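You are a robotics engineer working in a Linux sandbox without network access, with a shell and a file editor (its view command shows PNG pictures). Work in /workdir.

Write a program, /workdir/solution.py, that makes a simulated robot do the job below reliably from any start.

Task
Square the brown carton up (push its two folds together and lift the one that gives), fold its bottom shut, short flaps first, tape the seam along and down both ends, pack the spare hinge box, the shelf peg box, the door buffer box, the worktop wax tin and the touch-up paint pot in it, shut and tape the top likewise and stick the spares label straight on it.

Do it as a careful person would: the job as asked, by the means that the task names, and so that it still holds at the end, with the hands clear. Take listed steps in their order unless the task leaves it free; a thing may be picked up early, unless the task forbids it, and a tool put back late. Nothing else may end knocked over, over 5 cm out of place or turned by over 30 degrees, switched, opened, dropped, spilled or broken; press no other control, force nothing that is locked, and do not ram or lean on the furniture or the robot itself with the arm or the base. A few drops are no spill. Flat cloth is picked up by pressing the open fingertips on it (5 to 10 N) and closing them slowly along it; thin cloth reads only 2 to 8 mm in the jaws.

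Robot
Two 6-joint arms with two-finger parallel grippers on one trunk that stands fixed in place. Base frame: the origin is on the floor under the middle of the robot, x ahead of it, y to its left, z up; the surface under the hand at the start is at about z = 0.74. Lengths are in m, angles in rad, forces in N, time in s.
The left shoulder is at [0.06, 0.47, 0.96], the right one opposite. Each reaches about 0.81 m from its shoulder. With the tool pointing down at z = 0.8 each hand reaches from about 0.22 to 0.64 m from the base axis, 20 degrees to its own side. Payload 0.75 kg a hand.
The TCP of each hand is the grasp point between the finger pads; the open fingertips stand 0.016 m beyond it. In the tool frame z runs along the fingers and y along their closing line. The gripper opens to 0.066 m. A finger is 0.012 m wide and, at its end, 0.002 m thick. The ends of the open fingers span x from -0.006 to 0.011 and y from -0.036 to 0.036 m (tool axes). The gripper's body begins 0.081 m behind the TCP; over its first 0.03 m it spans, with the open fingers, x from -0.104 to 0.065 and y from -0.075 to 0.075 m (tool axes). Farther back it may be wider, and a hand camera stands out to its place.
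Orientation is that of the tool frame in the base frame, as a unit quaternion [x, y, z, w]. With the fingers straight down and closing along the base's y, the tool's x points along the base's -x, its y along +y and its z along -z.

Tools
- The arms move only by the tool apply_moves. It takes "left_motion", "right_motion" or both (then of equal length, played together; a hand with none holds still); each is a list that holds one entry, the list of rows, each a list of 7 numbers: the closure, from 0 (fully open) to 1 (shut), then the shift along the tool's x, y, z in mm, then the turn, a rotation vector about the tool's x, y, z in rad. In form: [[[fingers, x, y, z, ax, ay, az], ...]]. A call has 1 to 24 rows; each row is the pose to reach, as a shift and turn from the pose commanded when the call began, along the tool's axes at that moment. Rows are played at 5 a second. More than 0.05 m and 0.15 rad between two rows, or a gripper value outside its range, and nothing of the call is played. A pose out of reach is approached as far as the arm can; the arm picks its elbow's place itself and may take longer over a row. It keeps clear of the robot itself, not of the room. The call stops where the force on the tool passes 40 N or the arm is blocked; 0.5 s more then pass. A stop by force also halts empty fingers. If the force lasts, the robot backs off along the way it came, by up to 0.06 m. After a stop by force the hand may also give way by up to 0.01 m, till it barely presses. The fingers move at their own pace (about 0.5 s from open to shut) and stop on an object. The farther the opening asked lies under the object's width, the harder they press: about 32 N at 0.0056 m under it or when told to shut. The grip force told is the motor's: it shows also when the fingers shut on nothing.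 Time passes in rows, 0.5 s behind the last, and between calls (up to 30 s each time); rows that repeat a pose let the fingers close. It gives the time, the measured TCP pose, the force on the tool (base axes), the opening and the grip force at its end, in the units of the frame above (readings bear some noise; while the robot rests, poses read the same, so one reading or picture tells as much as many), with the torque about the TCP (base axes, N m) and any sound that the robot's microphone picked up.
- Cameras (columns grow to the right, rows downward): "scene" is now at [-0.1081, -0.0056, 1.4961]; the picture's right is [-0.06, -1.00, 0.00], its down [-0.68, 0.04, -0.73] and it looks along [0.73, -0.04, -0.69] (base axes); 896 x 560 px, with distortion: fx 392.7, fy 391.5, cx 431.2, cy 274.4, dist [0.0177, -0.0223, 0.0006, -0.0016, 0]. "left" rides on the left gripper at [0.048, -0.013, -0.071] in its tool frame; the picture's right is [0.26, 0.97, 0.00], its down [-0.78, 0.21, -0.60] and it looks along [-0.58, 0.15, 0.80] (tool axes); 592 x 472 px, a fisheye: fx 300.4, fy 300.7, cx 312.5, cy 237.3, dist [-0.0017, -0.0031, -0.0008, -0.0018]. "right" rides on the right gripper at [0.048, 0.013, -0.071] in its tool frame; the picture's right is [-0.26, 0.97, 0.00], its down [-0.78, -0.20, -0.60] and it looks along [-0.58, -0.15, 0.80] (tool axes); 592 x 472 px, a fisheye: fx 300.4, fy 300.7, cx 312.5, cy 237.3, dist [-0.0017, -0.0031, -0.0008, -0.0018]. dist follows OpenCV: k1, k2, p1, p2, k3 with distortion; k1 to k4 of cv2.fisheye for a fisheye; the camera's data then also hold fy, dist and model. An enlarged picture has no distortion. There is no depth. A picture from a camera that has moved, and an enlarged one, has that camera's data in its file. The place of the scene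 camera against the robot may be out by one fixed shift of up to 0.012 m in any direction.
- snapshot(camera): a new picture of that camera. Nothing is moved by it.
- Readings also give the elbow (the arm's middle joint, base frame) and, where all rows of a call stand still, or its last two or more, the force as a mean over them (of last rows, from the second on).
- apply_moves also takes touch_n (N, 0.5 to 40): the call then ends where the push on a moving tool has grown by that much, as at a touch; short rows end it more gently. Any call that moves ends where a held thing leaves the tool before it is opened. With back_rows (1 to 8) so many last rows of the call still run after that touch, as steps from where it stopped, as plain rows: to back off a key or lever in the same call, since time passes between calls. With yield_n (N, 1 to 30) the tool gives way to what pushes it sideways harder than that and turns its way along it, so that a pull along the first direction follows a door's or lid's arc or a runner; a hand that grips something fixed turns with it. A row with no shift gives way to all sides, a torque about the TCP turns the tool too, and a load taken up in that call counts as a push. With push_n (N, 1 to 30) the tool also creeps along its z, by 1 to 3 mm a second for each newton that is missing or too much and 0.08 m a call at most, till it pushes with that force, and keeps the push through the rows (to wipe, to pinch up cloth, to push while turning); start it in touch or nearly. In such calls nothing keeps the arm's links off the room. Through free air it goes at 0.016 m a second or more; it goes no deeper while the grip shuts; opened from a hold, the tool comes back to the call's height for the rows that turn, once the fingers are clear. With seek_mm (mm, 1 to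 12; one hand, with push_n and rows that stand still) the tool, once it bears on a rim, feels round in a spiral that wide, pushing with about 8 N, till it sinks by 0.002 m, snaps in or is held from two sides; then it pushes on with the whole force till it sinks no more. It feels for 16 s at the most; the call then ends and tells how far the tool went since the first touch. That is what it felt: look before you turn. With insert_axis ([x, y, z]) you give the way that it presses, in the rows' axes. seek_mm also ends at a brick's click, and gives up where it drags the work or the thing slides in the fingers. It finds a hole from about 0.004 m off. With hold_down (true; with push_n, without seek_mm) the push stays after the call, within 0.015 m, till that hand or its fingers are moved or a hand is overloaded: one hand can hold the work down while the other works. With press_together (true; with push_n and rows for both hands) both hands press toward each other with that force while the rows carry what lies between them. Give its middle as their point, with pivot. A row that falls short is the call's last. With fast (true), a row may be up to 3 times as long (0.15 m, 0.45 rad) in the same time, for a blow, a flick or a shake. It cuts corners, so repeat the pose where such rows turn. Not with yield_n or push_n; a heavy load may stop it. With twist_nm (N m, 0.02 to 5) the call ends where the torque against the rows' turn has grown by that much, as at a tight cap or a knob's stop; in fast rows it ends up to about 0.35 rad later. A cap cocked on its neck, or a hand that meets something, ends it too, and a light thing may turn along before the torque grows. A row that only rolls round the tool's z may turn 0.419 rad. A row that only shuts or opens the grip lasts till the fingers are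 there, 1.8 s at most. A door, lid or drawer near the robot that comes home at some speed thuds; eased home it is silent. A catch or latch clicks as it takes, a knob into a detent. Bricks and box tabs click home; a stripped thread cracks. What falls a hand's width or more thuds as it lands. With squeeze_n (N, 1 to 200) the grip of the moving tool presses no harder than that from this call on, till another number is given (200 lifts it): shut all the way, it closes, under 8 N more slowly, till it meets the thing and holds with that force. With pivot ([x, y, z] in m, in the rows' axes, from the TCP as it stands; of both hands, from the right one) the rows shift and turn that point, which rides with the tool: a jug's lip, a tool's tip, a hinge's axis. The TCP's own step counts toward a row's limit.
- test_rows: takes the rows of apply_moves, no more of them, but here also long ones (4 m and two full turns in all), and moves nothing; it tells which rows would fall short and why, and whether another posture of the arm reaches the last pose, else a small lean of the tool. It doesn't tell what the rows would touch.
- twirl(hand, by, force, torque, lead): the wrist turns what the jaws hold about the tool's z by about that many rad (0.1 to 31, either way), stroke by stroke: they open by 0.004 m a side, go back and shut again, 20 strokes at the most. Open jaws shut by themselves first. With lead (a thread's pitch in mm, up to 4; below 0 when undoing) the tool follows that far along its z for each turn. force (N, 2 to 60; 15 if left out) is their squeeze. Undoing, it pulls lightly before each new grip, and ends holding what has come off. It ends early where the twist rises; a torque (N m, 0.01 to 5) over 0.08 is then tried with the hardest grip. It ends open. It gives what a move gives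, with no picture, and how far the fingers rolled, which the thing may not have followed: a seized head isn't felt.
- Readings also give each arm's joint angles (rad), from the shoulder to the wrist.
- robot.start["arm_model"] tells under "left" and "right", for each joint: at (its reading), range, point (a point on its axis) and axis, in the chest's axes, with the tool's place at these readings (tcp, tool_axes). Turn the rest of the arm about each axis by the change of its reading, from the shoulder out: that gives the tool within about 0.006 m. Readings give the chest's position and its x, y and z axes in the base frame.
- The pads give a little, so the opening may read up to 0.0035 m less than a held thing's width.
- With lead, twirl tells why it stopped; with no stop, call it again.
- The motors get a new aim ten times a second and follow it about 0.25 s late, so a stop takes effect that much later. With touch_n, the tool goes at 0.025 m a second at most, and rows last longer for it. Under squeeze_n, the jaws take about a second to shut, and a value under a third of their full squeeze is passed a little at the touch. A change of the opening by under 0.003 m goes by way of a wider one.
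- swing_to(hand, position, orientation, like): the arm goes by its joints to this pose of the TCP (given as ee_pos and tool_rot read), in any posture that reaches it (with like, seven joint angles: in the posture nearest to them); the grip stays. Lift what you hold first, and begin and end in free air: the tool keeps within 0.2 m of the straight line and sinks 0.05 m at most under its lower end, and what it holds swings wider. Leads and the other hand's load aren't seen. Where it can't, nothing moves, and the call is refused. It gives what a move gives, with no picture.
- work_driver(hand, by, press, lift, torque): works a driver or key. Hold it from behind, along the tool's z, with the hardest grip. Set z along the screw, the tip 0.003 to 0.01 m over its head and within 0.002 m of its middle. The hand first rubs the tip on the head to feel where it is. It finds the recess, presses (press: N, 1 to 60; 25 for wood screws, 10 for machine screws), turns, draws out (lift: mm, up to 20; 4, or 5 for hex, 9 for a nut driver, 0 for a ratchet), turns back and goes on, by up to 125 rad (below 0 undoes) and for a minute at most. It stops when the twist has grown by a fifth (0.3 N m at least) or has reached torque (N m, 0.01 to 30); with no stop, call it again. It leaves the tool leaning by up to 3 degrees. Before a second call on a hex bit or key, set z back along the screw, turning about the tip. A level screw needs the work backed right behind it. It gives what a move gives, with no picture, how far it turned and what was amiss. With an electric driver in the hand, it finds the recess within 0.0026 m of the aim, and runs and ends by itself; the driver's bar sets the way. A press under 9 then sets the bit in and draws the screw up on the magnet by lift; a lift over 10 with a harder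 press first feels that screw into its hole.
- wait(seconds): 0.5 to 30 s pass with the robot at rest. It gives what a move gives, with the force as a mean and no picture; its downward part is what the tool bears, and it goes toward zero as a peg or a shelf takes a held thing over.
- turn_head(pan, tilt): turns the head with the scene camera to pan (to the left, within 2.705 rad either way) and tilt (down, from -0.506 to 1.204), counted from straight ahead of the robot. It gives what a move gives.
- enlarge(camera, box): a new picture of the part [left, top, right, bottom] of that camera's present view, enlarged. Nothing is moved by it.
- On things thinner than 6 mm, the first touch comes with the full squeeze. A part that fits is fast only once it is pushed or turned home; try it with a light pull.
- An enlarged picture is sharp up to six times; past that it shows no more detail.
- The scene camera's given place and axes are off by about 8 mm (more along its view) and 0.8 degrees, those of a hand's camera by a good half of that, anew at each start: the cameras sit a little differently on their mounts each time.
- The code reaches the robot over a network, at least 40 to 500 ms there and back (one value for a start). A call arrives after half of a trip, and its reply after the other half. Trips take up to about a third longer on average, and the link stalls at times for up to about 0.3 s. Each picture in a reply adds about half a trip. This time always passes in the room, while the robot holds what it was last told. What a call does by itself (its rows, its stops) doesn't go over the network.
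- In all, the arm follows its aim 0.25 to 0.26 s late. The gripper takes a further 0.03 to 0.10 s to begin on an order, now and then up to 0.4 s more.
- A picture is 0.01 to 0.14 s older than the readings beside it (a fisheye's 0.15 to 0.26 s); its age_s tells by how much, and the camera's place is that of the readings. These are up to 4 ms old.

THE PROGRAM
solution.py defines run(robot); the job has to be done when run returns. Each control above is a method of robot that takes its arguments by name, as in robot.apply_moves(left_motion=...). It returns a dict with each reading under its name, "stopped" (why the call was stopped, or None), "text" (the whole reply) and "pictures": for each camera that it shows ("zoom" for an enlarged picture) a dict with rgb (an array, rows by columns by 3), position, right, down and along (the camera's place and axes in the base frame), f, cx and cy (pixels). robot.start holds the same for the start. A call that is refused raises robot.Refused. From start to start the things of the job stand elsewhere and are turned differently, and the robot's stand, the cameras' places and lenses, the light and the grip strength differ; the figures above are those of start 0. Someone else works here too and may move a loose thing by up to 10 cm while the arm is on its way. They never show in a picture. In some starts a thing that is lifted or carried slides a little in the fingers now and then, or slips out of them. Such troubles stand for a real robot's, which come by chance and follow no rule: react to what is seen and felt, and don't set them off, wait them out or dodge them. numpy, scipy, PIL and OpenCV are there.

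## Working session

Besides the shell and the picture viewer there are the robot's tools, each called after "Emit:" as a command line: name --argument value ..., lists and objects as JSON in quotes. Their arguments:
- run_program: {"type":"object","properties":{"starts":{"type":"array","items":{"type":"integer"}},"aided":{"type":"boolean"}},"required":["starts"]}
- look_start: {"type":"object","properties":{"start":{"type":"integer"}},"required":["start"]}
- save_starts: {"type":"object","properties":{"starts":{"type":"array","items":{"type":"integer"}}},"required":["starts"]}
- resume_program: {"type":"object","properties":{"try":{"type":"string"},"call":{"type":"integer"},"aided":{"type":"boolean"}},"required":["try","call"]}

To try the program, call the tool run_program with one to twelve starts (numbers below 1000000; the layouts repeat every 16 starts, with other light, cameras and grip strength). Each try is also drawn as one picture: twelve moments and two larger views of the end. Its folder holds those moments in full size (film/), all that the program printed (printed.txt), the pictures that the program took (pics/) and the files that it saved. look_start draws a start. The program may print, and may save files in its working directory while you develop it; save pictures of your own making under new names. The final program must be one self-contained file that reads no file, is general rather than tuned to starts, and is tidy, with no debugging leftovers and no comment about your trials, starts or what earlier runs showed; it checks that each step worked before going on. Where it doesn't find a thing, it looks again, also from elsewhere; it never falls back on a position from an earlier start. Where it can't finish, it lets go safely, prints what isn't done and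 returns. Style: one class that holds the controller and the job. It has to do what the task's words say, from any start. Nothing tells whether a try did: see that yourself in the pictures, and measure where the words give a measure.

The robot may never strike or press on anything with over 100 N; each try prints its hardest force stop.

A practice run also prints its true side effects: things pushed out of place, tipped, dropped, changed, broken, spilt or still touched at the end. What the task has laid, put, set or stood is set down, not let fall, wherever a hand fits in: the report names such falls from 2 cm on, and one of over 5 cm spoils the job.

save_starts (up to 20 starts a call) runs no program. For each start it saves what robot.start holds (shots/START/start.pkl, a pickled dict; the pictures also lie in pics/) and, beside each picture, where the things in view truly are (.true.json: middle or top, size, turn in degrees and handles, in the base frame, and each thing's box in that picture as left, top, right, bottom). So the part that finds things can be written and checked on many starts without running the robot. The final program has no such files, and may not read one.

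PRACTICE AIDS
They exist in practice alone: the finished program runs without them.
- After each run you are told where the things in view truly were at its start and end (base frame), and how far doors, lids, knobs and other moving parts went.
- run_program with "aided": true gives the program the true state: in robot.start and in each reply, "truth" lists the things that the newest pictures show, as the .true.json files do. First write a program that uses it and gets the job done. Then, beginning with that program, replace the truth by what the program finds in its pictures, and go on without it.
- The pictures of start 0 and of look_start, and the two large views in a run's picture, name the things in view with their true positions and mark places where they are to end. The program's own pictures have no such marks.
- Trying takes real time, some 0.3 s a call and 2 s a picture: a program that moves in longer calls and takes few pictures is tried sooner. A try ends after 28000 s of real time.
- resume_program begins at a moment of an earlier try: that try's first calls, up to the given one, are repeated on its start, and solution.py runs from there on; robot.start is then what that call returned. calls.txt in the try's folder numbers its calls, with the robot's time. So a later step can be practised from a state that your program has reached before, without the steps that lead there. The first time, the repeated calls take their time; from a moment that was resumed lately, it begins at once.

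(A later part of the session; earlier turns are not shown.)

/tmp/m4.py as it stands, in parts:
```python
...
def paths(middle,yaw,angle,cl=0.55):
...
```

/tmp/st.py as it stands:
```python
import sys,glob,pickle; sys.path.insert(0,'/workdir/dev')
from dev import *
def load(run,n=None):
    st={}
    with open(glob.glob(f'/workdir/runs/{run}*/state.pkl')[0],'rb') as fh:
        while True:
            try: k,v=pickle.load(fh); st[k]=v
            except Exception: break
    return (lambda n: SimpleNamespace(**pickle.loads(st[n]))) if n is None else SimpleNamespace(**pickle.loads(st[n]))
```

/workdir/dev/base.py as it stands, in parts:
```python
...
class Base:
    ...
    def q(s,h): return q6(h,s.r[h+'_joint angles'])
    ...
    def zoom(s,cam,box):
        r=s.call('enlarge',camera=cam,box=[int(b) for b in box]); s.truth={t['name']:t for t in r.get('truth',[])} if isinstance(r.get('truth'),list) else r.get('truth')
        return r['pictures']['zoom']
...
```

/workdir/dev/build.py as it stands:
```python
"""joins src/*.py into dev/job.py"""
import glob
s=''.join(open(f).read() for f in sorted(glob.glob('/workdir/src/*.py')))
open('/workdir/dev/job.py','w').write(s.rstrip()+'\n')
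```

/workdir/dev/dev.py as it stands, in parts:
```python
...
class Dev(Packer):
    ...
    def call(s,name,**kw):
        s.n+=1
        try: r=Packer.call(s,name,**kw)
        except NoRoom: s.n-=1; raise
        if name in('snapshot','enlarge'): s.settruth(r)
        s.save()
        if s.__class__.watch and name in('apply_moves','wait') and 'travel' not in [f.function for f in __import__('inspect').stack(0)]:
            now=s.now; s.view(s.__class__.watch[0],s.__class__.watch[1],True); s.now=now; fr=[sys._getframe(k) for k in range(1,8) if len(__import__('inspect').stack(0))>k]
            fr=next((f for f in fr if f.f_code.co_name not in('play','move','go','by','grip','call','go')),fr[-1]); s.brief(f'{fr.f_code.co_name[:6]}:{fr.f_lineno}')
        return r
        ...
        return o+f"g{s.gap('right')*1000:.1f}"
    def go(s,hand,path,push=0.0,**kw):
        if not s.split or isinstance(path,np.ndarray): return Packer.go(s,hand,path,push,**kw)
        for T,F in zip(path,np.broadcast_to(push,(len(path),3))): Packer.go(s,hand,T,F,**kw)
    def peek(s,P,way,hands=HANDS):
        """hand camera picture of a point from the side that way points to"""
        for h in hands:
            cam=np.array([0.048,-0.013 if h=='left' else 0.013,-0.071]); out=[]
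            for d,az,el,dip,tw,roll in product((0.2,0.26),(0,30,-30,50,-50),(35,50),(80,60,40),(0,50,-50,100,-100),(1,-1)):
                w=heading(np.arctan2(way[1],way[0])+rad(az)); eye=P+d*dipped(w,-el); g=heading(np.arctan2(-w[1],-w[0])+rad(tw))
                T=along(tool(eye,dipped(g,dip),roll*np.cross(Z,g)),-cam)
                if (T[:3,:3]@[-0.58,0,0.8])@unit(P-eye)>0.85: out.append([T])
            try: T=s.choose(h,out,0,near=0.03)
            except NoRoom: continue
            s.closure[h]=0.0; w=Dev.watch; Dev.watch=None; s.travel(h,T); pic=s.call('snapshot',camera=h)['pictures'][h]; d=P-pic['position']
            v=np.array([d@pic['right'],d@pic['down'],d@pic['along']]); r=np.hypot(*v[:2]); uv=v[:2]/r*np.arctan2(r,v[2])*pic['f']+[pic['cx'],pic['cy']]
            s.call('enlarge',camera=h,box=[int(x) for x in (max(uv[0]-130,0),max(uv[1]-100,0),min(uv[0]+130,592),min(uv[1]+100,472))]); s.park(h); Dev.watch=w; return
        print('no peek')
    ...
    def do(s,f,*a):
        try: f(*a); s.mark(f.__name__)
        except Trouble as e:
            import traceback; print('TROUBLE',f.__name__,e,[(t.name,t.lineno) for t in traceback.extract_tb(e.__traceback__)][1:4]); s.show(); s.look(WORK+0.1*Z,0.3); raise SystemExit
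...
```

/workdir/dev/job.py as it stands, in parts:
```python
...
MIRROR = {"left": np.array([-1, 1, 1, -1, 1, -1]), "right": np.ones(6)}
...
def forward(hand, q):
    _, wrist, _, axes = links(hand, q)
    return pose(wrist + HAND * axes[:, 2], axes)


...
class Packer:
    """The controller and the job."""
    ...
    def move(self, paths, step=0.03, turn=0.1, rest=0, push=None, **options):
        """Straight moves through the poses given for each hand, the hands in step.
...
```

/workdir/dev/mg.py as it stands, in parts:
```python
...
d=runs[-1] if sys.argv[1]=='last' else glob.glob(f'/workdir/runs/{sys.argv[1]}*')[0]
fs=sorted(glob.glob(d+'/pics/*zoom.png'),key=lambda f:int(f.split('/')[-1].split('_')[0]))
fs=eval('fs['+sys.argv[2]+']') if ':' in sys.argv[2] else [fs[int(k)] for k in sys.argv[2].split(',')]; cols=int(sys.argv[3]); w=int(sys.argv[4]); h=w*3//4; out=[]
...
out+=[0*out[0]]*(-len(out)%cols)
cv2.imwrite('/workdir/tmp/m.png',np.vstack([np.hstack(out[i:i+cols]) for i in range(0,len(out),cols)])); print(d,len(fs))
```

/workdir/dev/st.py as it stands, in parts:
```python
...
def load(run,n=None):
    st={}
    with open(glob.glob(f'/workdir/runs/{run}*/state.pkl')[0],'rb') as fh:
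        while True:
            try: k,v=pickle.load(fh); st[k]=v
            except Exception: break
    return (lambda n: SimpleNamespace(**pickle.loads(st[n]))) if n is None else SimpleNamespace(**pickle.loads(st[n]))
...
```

```bash
cd /workdir; for k in 0 1 2 13; do echo "--- $k"; grep -v '^\[.*touch' runs/116_start$k/log.txt | grep -v 'spare hinge \[' | tail -n 14 | cut -c1-150; done; cat > dev/mo.py <<'E'
import cv2,glob,numpy as np,sys
# mo.py cols w  run:n run:n ... : montage of overlays (o<n>.jpg) or, with z<k>, of the k-th zoom picture
cols,w=int(sys.argv[1]),int(sys.argv[2]); h=w*5//8; out=[]
for a in sys.argv[3:]:
    r,ns=a.split(':'); d=glob.glob(f'/workdir/runs/{r.replace("s","_start")}')[0]
    for n in ns.split(','):
        if n[0]=='z': f=sorted(glob.glob(d+'/pics/*zoom.png'),key=lambda f:int(f.split('/')[-1].split('_')[0]))[int(n[1:])]
        elif n[0]=='p': f=glob.glob(d+f'/pics/{int(n[1:]):03d}_*.png')[0]
        elif n[0]=='f': f=sorted(glob.glob(d+'/film/*'))[int(n[1:])]
        else: f=f'{d}/o{int(n):04d}.jpg'
        i=(255*(cv2.imread(f)/255.)**0.8).astype(np.uint8); k=min(w/i.shape[1],h/i.shape[0]); i=cv2.resize(i,None,fx=k,fy=k,interpolation=cv2.INTER_AREA)[:h,:w]
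        b=np.zeros((h,w,3),np.uint8); b[:i.shape[0],:i.shape[1]]=i; cv2.putText(b,f'{r}:{n}',(4,16),0,0.5,(0,255,255),2); out.append(b)
out+=[0*out[0]]*(-len(out)%cols)
cv2.imwrite('/workdir/tmp/m.png',np.vstack([np.hstack(out[i:i+cols]) for i in range(0,len(out),cols)]))
E
sed -n '/^def edge_field/,/^def dashes/p;/^def carton_faces/,$p' src/20_vision.py
```

```text
--- 0
[208] C 0.423 -0.213 -76 2 f0.40 e2,-1,-0 wNone t0
[209] C 0.423 -0.213 -76 2 f0.40 e2,-1,-0 wNone t0
[211] C 0.423 -0.213 -76 2 f0.40 e2,-1,-0 w2.0 t0
[216] C 0.419 -0.127 -75 2 f0.41 e2,-1,-0 wNone t0
[217] C 0.419 -0.127 -75 2 f0.40 e2,-1,-0 wNone t0
[221] C 0.418 -0.127 -75 2 f0.38 e1,-1,-0 w2.0 t0
[228] C 0.427 -0.117 -79 2 f0.41 e1,-1,0 wNone t0
[229] C 0.427 -0.116 -79 2 f0.41 e1,-0,-0 wNone t0
== lay_ready  [229] 442s
[233] C 0.424 -0.117 -79 2 f0.37 e-2,-1,-0 w2.0 t0
[250] C 0.424 -0.117 -79 42 f0.02 e-22,76,-3 wNone t0
[250] open_carton: the carton is not as it should be open_carton:1899 push_folds:1387 see_carton:133 see_carton:1193
[261] C 0.424 -0.117 -79 42 f0.02 e-22,76,-3 wNone t0
[263] Stopped because the carton is not as it should be. survey:941 find_carton:1204 see_carton:133 see_carton:1193
--- 1
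== clear_away worktop wax tin [152] 223s
== clear_away touch-up paint pot [153] 225s
== clear_table  [153] 225s
[164] C 0.382 -0.102 -76 2 f0.40 e3,0,-1 wNone t0
[165] C 0.382 -0.102 -76 2 f0.39 e3,0,-1 wNone t0
== survey  [165] 243s
spare hinge  [2.9 2.1] -0.1; shelf peg bo [2.8 0.9] -0.1; door buffer  [3.  0.7] -1.1; worktop wax  [3.1 1. ] -55.5; touch-up pai [3.2 1.1] 37.0; labe
[166] C 0.381 -0.102 -75 2 f0.40 e2,-0,-0 wNone t0
[167] C 0.379 -0.102 -76 2 f0.39 e0,-0,-1 wNone t0
[172] C 0.380 -0.103 -76 2 f0.37 e1,-1,-1 w2.0 t0
[179] C 0.470 -0.130 -80 2 f-0.01 e109,37,-32 wNone t0
[179] open_carton: the carton is not as it should be open_carton:1897 lay_ready:1360 see_carton:133 see_carton:1193
[190] C 0.470 -0.130 -80 2 f-0.01 e109,37,-32 wNone t0
[192] Stopped because the carton is not as it should be. survey:941 find_carton:1204 see_carton:133 see_carton:1193
--- 2
[261] C 0.460 -0.130 -76 40 f0.38 e2,1,-0 wNone t0
== push_folds  [261] 423s
[264] C 0.459 -0.130 -76 40 f0.35 e1,1,-0 w40.8 t0
[267] C 0.462 -0.130 -76 40 f0.34 e4,1,-0 w39.7 t0
[275] C 0.365 -0.172 47 52 f0.39 e4,0,1 wNone t90 |0/- 0/- 0/0 0/0
== stand_up  [275] 451s
[279] C 0.365 -0.172 47 52 f0.38 e4,0,1 w52.3 t90 |0/1 0/0 0/0 0/0
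[287] C 0.389 -0.164 46 70 f0.35 e5,-0,0 w69.6 t90 |0/1 0/-0 0/0 0/0
[292] C 0.402 -0.147 43 81 f0.32 e5,1,-0 w80.7 t90 |0/1 0/-1 0/1 0/0
[297] C 0.410 -0.119 37 85 f0.32 e8,1,1 w85.2 t90 |0/1 0/-2 0/1 0/0
[309] C 0.428 -0.085 39 87 f0.21 e7,-1,-1 w92.9 t90 |0/0 0/-0 0/1 0/0
[319] C 0.425 -0.087 39 84 f0.01 e-3,-25,2 w118.0 t90 |0/0 0/1 0/1 0/0
[319] open_carton: the carton is not as it should be open_carton:1901 square:1490 see_carton:133 see_carton:1193
[340] Stopped because the label feeder is not to be seen. survey:939 find_label:1014 search:984
--- 13
== stand_up  [272] 465s
[276] C 0.353 -0.178 43 45 f0.34 e2,-2,1 w46.0 t90 |0/0 0/0 0/1 0/-1
[284] C 0.386 -0.172 42 68 f0.31 e4,-2,0 w68.5 t90 |0/0 0/-0 0/1 0/-1
[289] C 0.407 -0.147 36 82 f0.30 e4,-2,-0 w82.4 t90 |0/0 0/-2 0/1 0/-1
[297] C 0.411 -0.127 31 88 f0.31 e3,-1,-1 w87.9 t90 |0/0 0/-0 0/1 0/-1
[302] C 0.407 -0.129 32 86 f0.36 e3,-1,-0 wNone t90 |-1/- 0/- 0/- -2/-
== square  [302] 540s
[308] C 0.407 -0.129 32 86 f0.32 e3,-1,-0 w86.8 t90 |-1/- 0/-0 0/- -2/-1
[317] C 0.420 -0.142 61 79 f0.23 e1,-1,0 wNone t90 |-1/- 0/- 0/1 -2/-
[323] C 0.419 -0.142 61 79 f0.20 e0,-1,0 w69.4 t90 |-1/- 0/-0 0/- -2/-1
[333] C 0.410 -0.145 47 79 f0.10 e-7,-1,-2 wNone t90 |-1/- 0/- 0/1 -2/-
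[333] shut_and_tape: the carton is not as it should be shut_and_tape:1904 slide:1248 see_carton:133 see_carton:1193
[344] C 0.410 -0.145 47 79 f0.11 e-7,-1,-2 wNone t90 |-1/- 0/- 0/1 -2/-
[346] Stopped because the carton is not as it should be. survey:941 find_carton:1204 see_carton:133 see_carton:1193
def edge_field(view, blur):
    """Nearness to an edge, faint or strong, as harmonics of the edge's direction."""
    if not view.fields:
        light = np.log(cv2.GaussianBlur(view.rgb.astype(np.float32), (0, 0), 1.1) + 10)
        slope = cv2.Sobel(light, -1, 1, 0) + 1j * cv2.Sobel(light, -1, 0, 1)
        twice = (slope ** 2).sum(axis=-1).astype(np.complex64)
        power = np.abs(twice) + 1e-9
        twice /= power
        weight = power / (cv2.dilate(power, np.ones((5, 5))) + 12 * np.median(power)) * ~view.hidden
        view.fields[0] = np.dstack([twice.real, twice.imag, (twice ** 2).real, (twice ** 2).imag]) * weight[..., None]
    if blur not in view.fields:
        view.fields[blur] = cv2.GaussianBlur(view.fields[0], (0, 0), blur)
    return view.fields[blur]


def edge_support(view, lines, blur=1.0):
    """For short lines in the room (..., 2, 3), how well each lies on an edge of the picture: about 0 to 1."""
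    ends = project(view, lines)
    across = (ends[..., 1, :] - ends[..., 0, :]) @ [1j, -1]
    twice = (across / (np.abs(across) + 1e-9)) ** 2
    field = sample(edge_field(view, blur), ends.mean(axis=-2))
    return (field[..., 0] * twice.real + field[..., 1] * twice.imag
            + field[..., 2] * (twice ** 2).real + field[..., 3] * (twice ** 2).imag) * 0.6


def fit_edges(view, model, start, spread, tries=1500):
    """The parameters, within spread of start, that lay the lines of model best on the picture's edges.

    model turns rows of parameters into lines; many guesses are bred against ever sharper edges.
    """
    rng, start, spread = np.random.default_rng(1), np.asarray(start, float), np.asarray(spread, float)
    ends = project(view, model(np.vstack([start, start + 0.01 * np.diag(spread)])))
    across = (ends[0, :, 1] - ends[0, :, 0]) @ [[0, 1], [-1, 0]]
    moves = ((ends[1:] - ends[0]).mean(axis=2) * across).sum(axis=-1) / (np.linalg.norm(across, axis=-1) + 1e-9) * 100
    stiffness = moves @ moves.T / moves.shape[1]
    guesses = np.vstack([np.zeros_like(start), rng.uniform(-1, 1, (tries, len(start)))])
    widest = np.sqrt(np.linalg.eigvalsh(stiffness).max())
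    for blur in (b for b in (11, 8, 8, 5.6, 5.6, 4, 4, 2.8, 2.8, 2, 2, 1.4, 1.4, 1, 1, 1, 1) if b < max(widest / 4, 3)):
        scores = np.concatenate([edge_support(view, model(start + spread * part), blur).mean(axis=1)
                                 for part in np.array_split(guesses, len(guesses) // 500 + 1)])
        best = guesses[np.argsort(-scores)[:max(8, len(guesses) // 30)]]
        shape = np.linalg.cholesky(np.linalg.inv(stiffness / blur ** 2 + 9 * np.eye(len(start))))
        strides = rng.normal(size=(len(best), 20, len(start))) * rng.uniform(0.1, 1, (len(best), 20, 1))
        guesses = np.vstack([best, np.clip(best[:, None] + strides @ shape.T, -1, 1).reshape(-1, len(start))])
    return start + spread * best[0], scores.max()


def dashes(edges, length=0.012):
def carton_faces(upper, lower):
    """The outer and inner faces of the walls, then of the upper and the lower flaps, each far, left, near, right.

    A corner is (a, b, height), and lies in the plan at the complex place a + b exp(i angle between the walls).
    """
    faces = []
    for end, bends in ((0, [0] * 4), (1, upper), (-1, lower)):
        for side, bend in enumerate(bends):
            long, way = side % 2, 1 if side < 2 else -1
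            run, out = np.array([[1, 0, 0], [1j * way, 0, 0]] if long else [[0, 1, 0], [0, -1j * way, 0]])
            middle = way * (WIDTH * Y if long else LENGTH * X)
            run = run * ((LENGTH if long else WIDTH) - 0.003 * abs(end))
            if end:
                root = middle + end * HINGE[long] * Z
                rise = FLAP * (end * np.cos(bend) * Z - np.sin(bend) * out)
                out = np.cos(bend) * out + end * np.sin(bend) * Z
            else:
                root, rise = middle - HINGE[long] * Z, 2 * HINGE[long] * Z
            face = np.array([root - run, root + run, root + run + rise, root - run + rise])
            faces += [face + BOARD * out, face]
    return np.array(faces)


def carton_points(points, rows, height):
    """Model points in the room for each row (x, y, yaw, angle); with no height of its middle, the carton lies."""
    x, y, yaw, angle = np.reshape(np.transpose(rows), (4, -1) + (1,) * (points.ndim - 1))
    plan, z = points[..., 0] + points[..., 1] * np.exp(1j * angle), points[..., 2].real
    if height is None:
        plan = plan + WIDTH * np.exp(1j * angle)
        plan, z, height = plan.real + 1j * z, plan.imag, TABLE + BOARD
    plan = plan * np.exp(1j * yaw)
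    return np.stack(np.broadcast_arrays(plan.real + x, plan.imag + y, z + height), axis=-1)


def carton_lines(view, faces, row, height, only=slice(None)):
    """The edges of the faces, or only of some, that the camera can see."""
    lines, solid = rims(faces[only]), carton_points(faces, [row], height)[0]
    return lines[unhidden(view, carton_points(lines, [row], height)[0].mean(axis=1), solid)]


def fit_carton(view, faces, row, height, spread):
    """Where the carton is, within spread of row, and how well its edges that no arm hides fit there."""
    tries = int(np.clip(np.prod(1 + np.array(spread) / [0.008, 0.008, 0.06, 0.12]) * 2, 600, 20000))
    for stride, spread, tries in ((4, spread, tries), (1, np.minimum(spread, [0.005, 0.005, 0.04, 0.06]), 300)):
        lines = carton_lines(view, faces, row, height)[::stride]
        row, _ = fit_edges(view, lambda rows: carton_points(lines, rows, height), row, spread, tries)
    return row, edge_fit(view, carton_points(lines, [row], height)[0])


def fit_flap(view, carton, row, k, spread):
    """The bend of an upper flap, within spread degrees of what it is thought to be."""

    def fit(bend):
        faces = carton_faces(np.where(np.arange(4) == k, bend, carton.upper), carton.lower)
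        lines = carton_lines(view, faces, row, carton.height, slice(8 + 2 * k, 10 + 2 * k))
        return edge_fit(view, carton_points(lines, [row], carton.height)[0], blur=2)

    return max(carton.upper[k] + rad(np.arange(-spread, spread + 1, 1.5)), key=fit)


def edge_fit(view, lines, least=30, blur=1):
    """The mean support of the lines that no arm hides; few lines count for less."""
    free = sample(~view.hidden, project(view, lines.mean(axis=1)))
    return edge_support(view, lines[free], blur).sum() / max(free.sum(), least)
```

```bash
cd /workdir; python3 dev/mo.py 3 520 116s2:297,309,319 116s13:297,308,317 116s0:233,250 116s1:172; grep -n "wall" runs/09[01]_start13/printed.txt | head; grep " C " runs/091_start13/printed.txt | cut -c1-90 | tail -8
```

```text
[267] C 0.471 -0.130 -78 39 f0.34 e-2,-2,0 w37.9 t0
[275] C 0.364 -0.168 45 54 f0.35 e2,-2,-0 wNone t90 |0/- 0/- 0/0 0/-1
[278] C 0.363 -0.168 45 54 f0.33 e1,-2,-0 w54.5 t90 |0/-0 0/0 0/0 0/-1
[286] C 0.393 -0.158 45 74 f0.32 e2,-1,-0 w74.6 t90 |0/-0 0/0 0/0 0/-1
[292] C 0.404 -0.145 42 88 f0.30 e2,-1,0 w87.7 t90 |0/-0 0/-1 0/1 0/-1
[297] C 0.402 -0.144 43 87 f0.35 e1,0,0 wNone t90 |-2/- 0/- 0/- -2/-
[300] C 0.402 -0.144 43 87 f0.33 e0,0,-0 w87.3 t90 |-2/-0 0/-1 0/1 -2/-1
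[346] C 0.402 -0.144 43 87 f-0.01 e37,-77,42 wNone t90 |59/- -5/- 44/- -2/-
```

View /workdir/tmp/m.png

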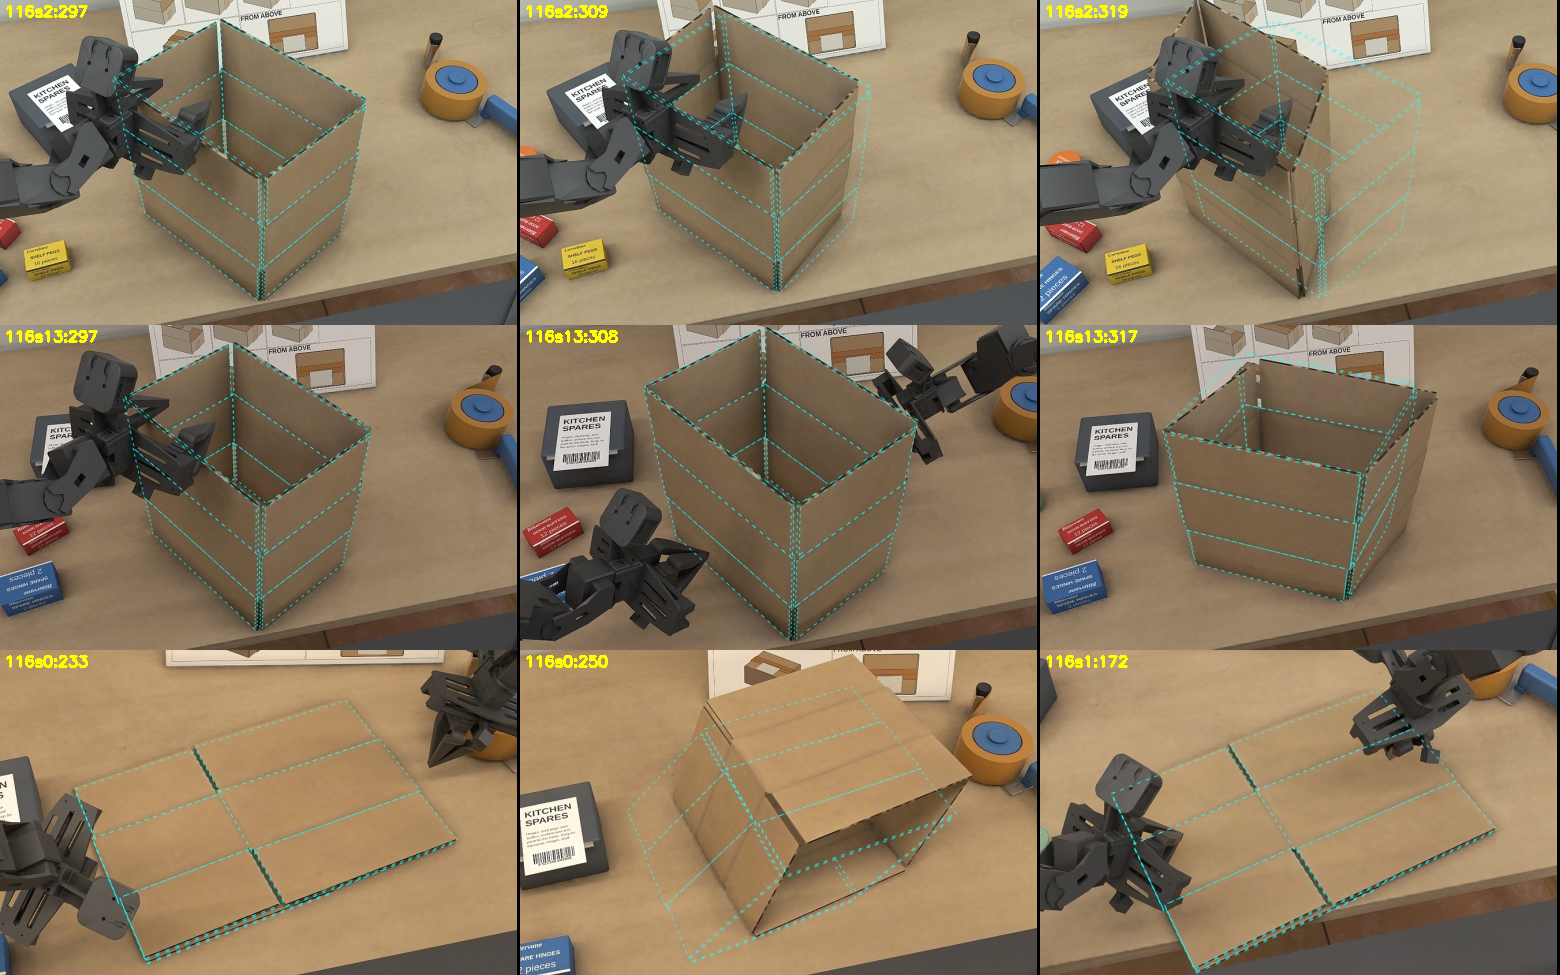

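```bash
cd /workdir; python3 - <<'E'
p='dev/dev.py'; s=open(p).read()
a=s.index("    def go(s,hand,path"); b=s.index("    def peek")
s=s[:a]+'''    def move(s,paths,push=None,**kw):
        if not s.split or any(isinstance(p,np.ndarray) for p in paths.values()): return Packer.move(s,paths,push=push,**kw)
        n=min(len(p) for p in paths.values()); F={h:np.broadcast_to((push or {}).get(h,0.0),(len(p),3)) for h,p in paths.items()}
        for k in range(0,n,s.split): Packer.move(s,{h:p[k:min(k+s.split,n)] for h,p in paths.items()},push={h:F[h][k:min(k+s.split,n)] for h in paths},**kw)
'''+s[b:]
s=s.replace("('play','move','go','by','grip','call','go')","('play','move','go','by','grip','call','wrapped')")
open(p,'w').write(s)
E
cat > solution.py <<'E'
import sys; sys.path.insert(0,'/workdir/dev')
from dev import *
def run(robot):
    s=Dev(robot,('116_start0',229)); Dev.watch=(np.array([0.44,-0.2,0.8]),0.3); Dev.split=2; s.do(s.push_folds)
E
```

```text
(no output)
```

Emit:
resume_program --try "116_start0" --call 229 --aided true

```text
start 0: the program ran to its end; ended at 609 s after 42 calls; force stops 0; side effects: none; picture: runs/117_start0/film.png
truly, at the start (base frame, m): brown carton middle [0.421, -0.212, 0.742], turned -76.0 degrees; spare hinge box middle [0.295, 0.156, 0.757], turned -90.0 degrees; brown carton inside top [0.378, -0.223, 0.828], turned -76.0 degrees; shelf peg box middle [0.295, 0.047, 0.753], turned -54.0 degrees; door buffer box middle [0.447, 0.244, 0.755], turned 159.0 degrees; worktop wax tin middle [0.436, -0.006, 0.753], turned -93.0 degrees; touch-up paint pot middle [0.519, -0.026, 0.765], turned 159.0 degrees; spares label middle [0.45, 0.124, 0.815], turned -86.0 degrees; label feeder middle [0.476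, 0.126, 0.777], turned -86.0 degrees; brown carton left bottom flap middle [0.325, -0.199, 0.749], turned to 0.0 degrees (shut 90.0, open 0.0); brown carton front bottom flap middle [0.33, -0.234, 0.742], turned to 0.0 degrees (shut 90.0, open 0.0); brown carton left wall middle [0.413, -0.178, 0.749], turned to 2.0 degrees (shut 90.0, open 0.0); brown carton back bottom flap middle [0.371, -0.399, 0.752], turned to 0.0 degrees (shut 90.0, open 0.0); brown carton back wall middle [0.462, -0.377, 0.752], turned to 178.0 degrees (shut 90.0, open 0.0); brown carton left top flap middle [0.5, -0.156, 0.749], turned to 0.0 degrees (shut 90.0, open 0.0); brown carton front top flap middle [0.512, -0.189, 0.742], turned to 0.0 degrees (shut 90.0, open 0.0)
truly, at the end (base frame, m): brown carton middle [0.443, -0.184, 0.742], turned -81.0 degrees; spare hinge box middle [0.295, 0.156, 0.757], turned -90.0 degrees; brown carton inside top [0.399, -0.191, 0.828], turned -81.0 degrees; shelf peg box middle [0.279, 0.291, 0.753], turned -135.0 degrees; door buffer box middle [0.447, 0.244, 0.755], turned 159.0 degrees; worktop wax tin middle [0.598, 0.253, 0.753], turned -95.0 degrees; touch-up paint pot middle [0.467, 0.352, 0.765], turned 137.0 degrees; spares label middle [0.45, 0.124, 0.815], turned -86.0 degrees; blue tape gun middle [0.482, -0.564, 0.769], turned 14.0 degrees; brown carton right bottom flap middle [0.379, -0.354, 0.82], turned to 0.0 degrees (shut 90.0, open 0.0)
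truly, parts that move: brown carton left bottom flap turns from 90 (shut) to 0 (open) degrees: 0 at the start, 0 to 1.6 on the way, 1.4 at the end; brown carton front bottom flap turns from 90 (shut) to 0 (open) degrees: 0 at the start, 0 to 0.1 on the way, 0.1 at the end; brown carton left wall turns from 90 (shut) to 0 (open) degrees: 2 at the start, 2 to 120 on the way, 65.2 at the end; brown carton back bottom flap turns from 90 (shut) to 0 (open) degrees: 0 at the start, 0 to 0 on the way, 0 at the end; brown carton back wall turns from 90 (shut) to 0 (open) degrees: 178 at the start, 60 to 178 on the way, 114.8 at the end; brown carton left top flap turns from 90 (shut) to 0 (open) degrees: 0 at the start, 0 to 0 on the way, 0 at the end; brown carton front top flap turns from 90 (shut) to 0 (open) degrees: 0 at the start, 0 to 0.7 on the way, 0.7 at the end; brown carton back top flap turns from 90 (shut) to 0 (open) degrees: 0 at the start, 0 to 0 on the way, 0 at the end
[233] C 0.425 -0.116 -80 2 f0.37 e-2,-2,0 w2.0 t0
236 touch_:924 e-2,-2,0 w2.0 t0 [0 0 0 0] l[-1,-1,1]F[-1,2,2] r[-1,2,-1]F[0,0,1]
238 touch_:926 e-2,-2,0 w2.0 t0 [0 0 0 0] l[0,-3,4]F[-2,4,5] r[-2,2,-2]F[0,0,0]
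[238] touch left [0.36 0.02] z 0.4 lag 4.4 F [-2.  4.  5.]
240 touch_:924 e-2,-2,0 w2.0 t0 [0 0 0 0] l[0,-3,4]F[-2,3,4] r[-4,2,-2]F[-1,0,1]
242 touch_:926 e-2,-2,0 w2.0 t0 [0 0 0 0] l[1,-4,4]F[-1,2,3] r[-3,2,4]F[-13,-4,16]
[242] touch right [ 0.45 -0.43] z 0.5 lag 4.5 F [-13.  -4.  16.]
244 push_f:1376 e-2,-2,0 w2.0 t0 [0 0 0 0] l[1,1,1]F[-1,2,1] r[2,-2,0]F[2,-1,0]
246 push_f:1379 e-3,2,1 w9.4 t0 [0 0 0 0] l[5,-4,2]F[-4,27,2] r[-5,-3,0]F[5,-23,1]
248 push_f:1379 e-4,3,1 w25.0 t0 [0 0 0 0] l[6,-3,2]F[-4,22,4] r[-4,-6,2]F[3,-18,4]
250 push_f:1379 e-6,2,0 w41.4 t0 [0 0 0 0] l[7,-3,1]F[-2,11,3] r[2,-7,5]F[-1,-13,7]
252 push_f:1379 e-6,3,0 w62.4 t0 [0 0 0 0] l[6,-2,0]F[0,5,1] r[3,2,9]F[0,-5,6]
254 push_f:1379 e-4,3,0 w79.5 t0 [0 0 0 0] l[3,-3,-1]F[1,3,3] r[-2,5,2]F[0,-2,0]
256 push_f:1379 e-20,66,0 w116.2 t2 [2 - 0 0] l[7,2,-1]F[-1,9,5] r[5,-9,-1]F[-2,-7,1]
258 push_f:1381 e-17,75,0 w120.0 t3 [2 - 0 0] l[8,2,-1]F[0,7,4] r[6,-6,0]F[0,-8,1]
260 push_f:1382 e-18,68,1 w85.0 t0 [1 - 0 0] l[6,1,0]F[2,-1,3] r[0,0,-1]F[0,0,2]
262 push_f:1382 e-18,68,1 w72.5 t0 [1 - 0 0] l[5,1,-1]F[1,0,1] r[0,0,-2]F[1,1,1]
264 push_f:1383 e-18,68,1 w65.2 t0 [1 - 0 0] l[0,2,-4]F[1,-2,-2] r[1,1,-1]F[0,0,-2]
[270] C 0.425 -0.116 -80 42 f0.02 e-18,68,1 wNone t0
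TROUBLE push_folds the carton is not as it should be [('push_folds', 1387), ('see_carton', 134), ('see_carton', 1193)]
[270]  | l [0.299 0.501 1.083] e[-1.4  0.8  2.6] 0.2d F[ 0. -0. -1.] g0.1 | r [ 0.258 -0.661  1.101] e[-1.8 -0.5  0.8] 0.4d F[-0. -0. -1.] g0.1
```

```bash
cd /workdir; python3 dev/mo.py 3 500 117s0:z-9,z-8,z-7,z-6,z-5,z-4
```

```text
(no output)
```

View /workdir/tmp/m.png

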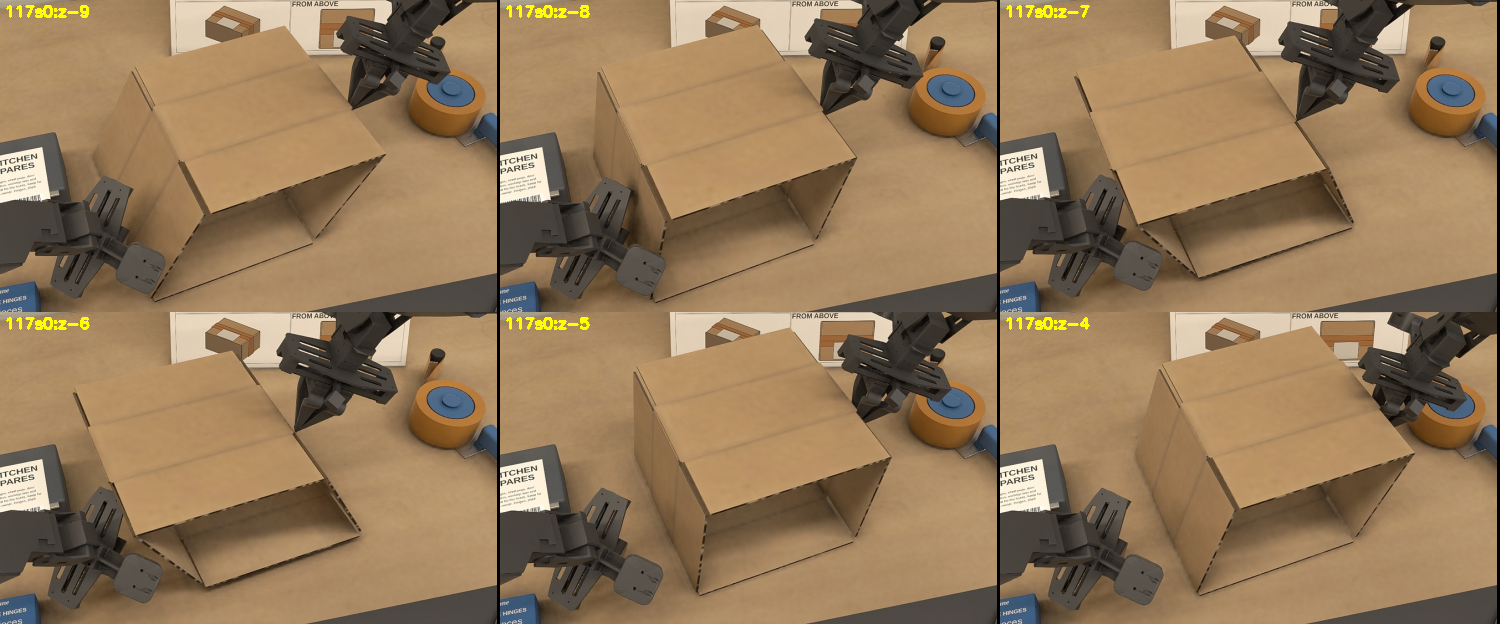

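```bash
cd /workdir; cat > solution.py <<'E'
import sys; sys.path.insert(0,'/workdir/dev')
from dev import *
def run(robot):
    s=Dev(robot,('116_start1',165)); Dev.watch=(np.array([0.42,-0.12,0.75]),0.33); Dev.split=1; s.do(s.lay_ready)
E
cat > /tmp/v3.py <<'E'
import sys; sys.path.insert(0,'/workdir/dev')
from st import *
L=load('116_start3')
for n in (171,172,173,192,193,194,195,196,197,219,220,241,242):
    s=L(n); T=forward('left',s.offset['left']+MIRROR['left']*np.delete(s.now['left_joint angles'],2)); A=s.aim['left']; g=s.goods['worktop wax tin']; t=s.st['seen']['worktop wax tin']
    print(n,A[:3,3].round(3),((T-A)[:3,3]*1000).round(),'z',A[:3,2].round(2),'y',A[:3,1].round(2),'gap',s.now['left_finger_gap'],np.round(s.now['left_ft_force']),g.T[:2,3].round(3),t['centre'],s.q['left'].round(2))
E
python3 /tmp/v3.py; grep touch runs/116_start3/log.txt; grep "^spare hinge" runs/116_start3/log.txt | tail -1
```

```text
spare hinge  [-3.8 -2. ] 0.1; shelf peg bo [-3.5 -1.9] 0.8; door buffer  [-3.7 -2.2] 0.9; worktop wax  [-4.6 -2.3] 60.9; touch-up pai [-3.9 -2.4] 19.9; label feeder [-5.5 -2.2] -0.5; tape gun [-5.9  1.9] -0.5; edge 0.304 0.495 leaflet [ 0.87 -0.17] 13 [0.1  0.22 0.13]
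[109] touch left [0.4  0.31] z -0.7 lag 3.4 F [-9.  7. 19.]
[117] touch left [0.47 0.17] z -1.3 lag 7.6 F [-7.  6. 15.]
[123] touch left [0.47 0.41] z -0.8 lag 3.3 F [-4.  2. 11.]
[130] touch right [ 0.46 -0.52] z -0.3 lag 3.7 F [-8. -1. 14.]
[135] touch right [ 0.42 -0.59] z -0.7 lag 3.5 F [-6.  2. 16.]
[140] touch right [ 0.36 -0.59] z -0.5 lag 3.6 F [-7.  0. 24.]
spare hinge  [-2.9 -1.6] 0.0; shelf peg bo [-2.6 -1.5] 0.7; door buffer  [-2.9 -1.7] 0.9; worktop wax  [-3.  -1.8] 50.9; touch-up pai [-2.8 -1.8] 29.9; label feeder [-4.2 -1.5] -0.3; tape gun [-3.1  0.5] -0.4; edge 0.306 0.495 leaflet [ 0.87 -0.17] 13 [0.1  0.22 0.13]
== clear_away touch-up paint pot [156] 230s
spare hinge  [-3.2 -1.6] 0.0; door buffer  [-2.9 -1.7] 0.8; worktop wax  [-3.1 -1.8] 30.9; touch-up pai [-2.8 -1.8] 29.4; label feeder [-4.2 -1.6] -0.4; tape gun [-3.1  0.5] -0.5; shelf peg bo [-2.7 -1.9] 1.1; edge 0.306 0.495 leaflet [ 0.87 -0.17] 13 [0.1  0.22 0.13]
spare hinge  [-3.1 -1.6] -0.0; door buffer  [-2.9 -1.8] 0.8; touch-up pai [-2.8 -1.8] 29.2; label feeder [-4.2 -1.6] -0.4; tape gun [-3.1  0.5] -0.4; shelf peg bo [-2.8 -2. ] 0.9; worktop wax  [-3.1 -1.2] 36.0; edge 0.306 0.495 leaflet [ 0.87 -0.17] 13 [0.1  0.22 0.13]
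spare hinge  [-3.1 -1.6] -0.0; door buffer  [-2.9 -1.7] 0.9; touch-up pai [-2.8 -1.8] 29.4; label feeder [-4.2 -1.6] -0.4; tape gun [-3.1  0.5] -0.4; shelf peg bo [-2.8 -2. ] 0.9; worktop wax  [-3.7 -1.8] 37.0; edge 0.306 0.495 leaflet [ 0.87 -0.17] 13 [0.1  0.22 0.13]
spare hinge  [-3.1 -1.6] -0.0; door buffer  [-2.9 -1.7] 0.9; touch-up pai [-2.8 -1.8] 29.4; label feeder [-4.2 -1.6] -0.4; tape gun [-3.1  0.5] -0.4; shelf peg bo [-2.8 -2. ] 0.9; worktop wax  [-3.7 -1.8] 37.0; edge 0.306 0.495 leaflet [ 0.87 -0.17] 13 [0.1  0.22 0.13]Traceback (most recent call last):
  File "/tmp/v3.py", line 5, in <module>
    s=L(n); T=forward('left',s.offset['left']+MIRROR['left']*np.delete(s.now['left_joint angles'],2)); A=s.aim['left']; g=s.goods['worktop wax tin']; t=s.st['seen']['worktop wax tin']
                                                                       ^^^^^
AttributeError: 'types.SimpleNamespace' object has no attribute 'now'
```

Emit:
resume_program --try "116_start1" --call 165 --aided true

```text
start 1: the program ran to its end; ended at 312 s after 23 calls; force stops 0; side effects: none; picture: runs/118_start1/film.png
truly, at the start (base frame, m): brown carton middle [0.379, -0.102, 0.742], turned -75.0 degrees; spare hinge box middle [0.35, 0.371, 0.757], turned 17.0 degrees; brown carton inside top [0.336, -0.114, 0.828], turned -75.0 degrees; shelf peg box middle [0.368, 0.247, 0.753], turned -36.0 degrees; door buffer box middle [0.486, 0.3, 0.755], turned -93.0 degrees; worktop wax tin middle [0.5, 0.181, 0.753], turned 59.0 degrees; touch-up paint pot middle [0.395, 0.136, 0.765], turned 145.0 degrees; spares label middle [0.627, 0.195, 0.815], turned -118.0 degrees; brown carton left bottom flap middle [0.283, -0.091, 0.749], turned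 to 0.0 degrees (shut 90.0, open 0.0); brown carton left wall middle [0.37, -0.068, 0.749], turned to 2.0 degrees (shut 90.0, open 0.0); brown carton front bottom flap middle [0.288, -0.126, 0.742], turned to 0.0 degrees (shut 90.0, open 0.0); brown carton left top flap middle [0.457, -0.046, 0.749], turned to 0.0 degrees (shut 90.0, open 0.0); brown carton front top flap middle [0.47, -0.078, 0.742], turned to 0.0 degrees (shut 90.0, open 0.0); brown carton back bottom flap middle [0.331, -0.29, 0.752], turned to 0.0 degrees (shut 90.0, open 0.0); brown carton back wall middle [0.422, -0.267, 0.752], turned to 178.0 degrees (shut 90.0, open 0.0); brown carton back top flap middle [0.513, -0.243, 0.752], turned to 0.0 degrees (shut 90.0, open 0.0)
truly, at the end (base frame, m): brown carton middle [0.361, -0.168, 0.742], turned -49.0 degrees; spare hinge box middle [0.35, 0.371, 0.757], turned 17.0 degrees; brown carton inside top [0.327, -0.197, 0.828], turned -49.0 degrees; shelf peg box middle [0.368, 0.247, 0.753], turned -36.0 degrees; door buffer box middle [0.486, 0.3, 0.755], turned -93.0 degrees; worktop wax tin middle [0.5, 0.181, 0.753], turned 59.0 degrees; touch-up paint pot middle [0.395, 0.136, 0.765], turned 145.0 degrees; spares label middle [0.627, 0.195, 0.815], turned -118.0 degrees
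truly, parts that move: brown carton left bottom flap turns from 90 (shut) to 0 (open) degrees: 0 at the start, 0 to 0 on the way, -0 at the end; brown carton left wall turns from 90 (shut) to 0 (open) degrees: 2 at the start, 2 to 2 on the way, 2 at the end; brown carton front bottom flap turns from 90 (shut) to 0 (open) degrees: 0 at the start, 0 to 0 on the way, 0 at the end; brown carton left top flap turns from 90 (shut) to 0 (open) degrees: 0 at the start, 0 to 0.4 on the way, 0.4 at the end; brown carton front top flap turns from 90 (shut) to 0 (open) degrees: 0 at the start, 0 to 0 on the way, -0 at the end; brown carton back bottom flap turns from 90 (shut) to 0 (open) degrees: 0 at the start, 0 to 0 on the way, 0 at the end; brown carton back wall turns from 90 (shut) to 0 (open) degrees: 178 at the start, 178 to 178 on the way, 178 at the end; brown carton back top flap turns from 90 (shut) to 0 (open) degrees: 0 at the start, 0 to 0 on the way, 0 at the end
[166] C 0.381 -0.102 -76 2 f0.40 e2,0,-1 wNone t0
[167] C 0.382 -0.102 -75 2 f0.39 e3,0,-0 wNone t0
[172] C 0.379 -0.103 -76 2 f0.37 e0,-1,-1 w2.0 t0
175 togeth:1218 e1,-1,-1 w2.0 t2 [0 0 - 0] l[1,-3,9]F[-1,1,6] r[1,1,2]F[-3,-2,13]
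177 togeth:1219 e1,-1,-2 w2.0 t2 [0 0 - 0] l[1,-4,7]F[-1,2,10] r[1,1,3]F[-2,-3,22]
179 togeth:1219 e25,60,-28 w2.0 t2 [- 0 - 0] l[-5,4,-6]F[-8,11,11] r[-6,14,2]F[-6,3,12]
181 togeth:1220 e20,64,-28 w2.0 t2 [-0 - - 0] l[-1,0,-2]F[-1,2,1] r[-1,7,3]F[-2,1,4]
183 togeth:1220 e18,65,-27 w2.0 t0 [-0 - - 0] l[-1,1,-4]F[1,-2,-1] r[-1,1,-1]F[0,1,-2]
[187] C 0.470 -0.130 -80 2 f-0.01 e109,38,-31 wNone t0
TROUBLE lay_ready the carton is not as it should be [('lay_ready', 1360), ('see_carton', 134), ('see_carton', 1193)]
[187]  | l [0.298 0.5   1.081] e[-1.5 -0.2  1. ] 0.5d F[1. 1. 1.] g0.2 | r [ 0.262 -0.658  1.1  ] e[2.2 1.7 0.3] 0.1d F[ 0.  1. -1.] g0.0
```

```bash
cd /workdir; python3 dev/mo.py 3 520 118s1:z-8,z-6,z-5 116s3:f8,z-11,f11; ls runs/116_start3/film; cat > /tmp/v3.py <<'E'
import sys; sys.path.insert(0,'/workdir/dev')
from st import *
L=load('116_start3')
for n in (172,173,192,193,194,195,196,197,220):
    s=L(n); A=s.aim['left']; g=s.goods['worktop wax tin']; t=s.st['seen']['worktop wax tin']
    print(n,A[:3,3].round(3),'z',A[:3,2].round(2),'y',A[:3,1].round(2),round(s.closure['left'],2),g.T[:2,3].round(3),t['centre'],s.q['left'].round(2))
E
python3 /tmp/v3.py; sed -n '172,174p;193,198p' runs/116_start3/calls.txt | cut -c1-200
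```

```text
00_0s.png
01_25s.png
02_46s.png
03_78s.png
04_98s.png
05_128s.png
06_155s.png
07_196s.png
08_238s.png
09_295s.png
10_350s.png
11_423s.png
172 [0.598 0.042 0.806] z [ 0.53 -0.4  -0.74] y [0.6 0.8 0. ] 0 [0.605 0.037] [0.608, 0.039, 0.753] [-0.68  0.97  1.03  0.05  0.41 -0.07]
173 [0.598 0.042 0.774] z [ 0.53 -0.4  -0.74] y [0.6 0.8 0. ] 0 [0.605 0.037] [0.608, 0.039, 0.753] [-0.68  1.03  1.02  0.06  0.35 -0.08]
192 [0.598 0.042 0.806] z [ 0.53 -0.4  -0.74] y [0.6 0.8 0. ] 0 [0.605 0.037] [0.608, 0.039, 0.753] [-0.68  0.97  1.03  0.05  0.41 -0.07]
193 [0.598 0.042 0.774] z [ 0.53 -0.4  -0.74] y [0.6 0.8 0. ] 0 [0.605 0.037] [0.608, 0.039, 0.753] [-0.68  1.03  1.02  0.06  0.35 -0.08]
194 [0.598 0.042 0.761] z [ 0.53 -0.4  -0.74] y [ 0.6  0.8 -0. ] 0 [0.605 0.037] [0.608, 0.039, 0.753] [-0.68  1.06  1.02  0.06  0.33 -0.08]
195 [0.598 0.042 0.761] z [ 0.53 -0.4  -0.74] y [ 0.6  0.8 -0. ] 1.0 [0.605 0.037] [0.608, 0.039, 0.753] [-0.68  1.06  1.02  0.06  0.33 -0.08]
196 [0.598 0.042 0.806] z [ 0.53 -0.4  -0.74] y [ 0.6  0.8 -0. ] 1.0 [0.605 0.037] [0.608, 0.039, 0.753] [-0.68  0.97  1.03  0.05  0.41 -0.07]
197 [0.596 0.377 0.806] z [ 0.33 -0.58 -0.74] y [ 0.87  0.5  -0.  ] 1.0 [0.6  0.37] [0.608, 0.039, 0.753] [ 0.05  0.71  1.57 -1.02  0.78  1.82]
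220 [0.605 0.066 0.76 ] z [ 0.68 -0.14 -0.72] y [0.44 0.86 0.24] 0 [0.614 0.065] [0.617, 0.066, 0.753] [-0.74  1.08  1.    0.8   0.51 -0.77]
172 314.4 s enlarge
173 316.0 s apply_moves
174 317.3 s apply_moves
193 342.1 s apply_moves
194 343.2 s apply_moves
195 344.7 s apply_moves
196 346.0 s apply_moves
197 348.5 s apply_moves
198 349.8 s apply_moves
```

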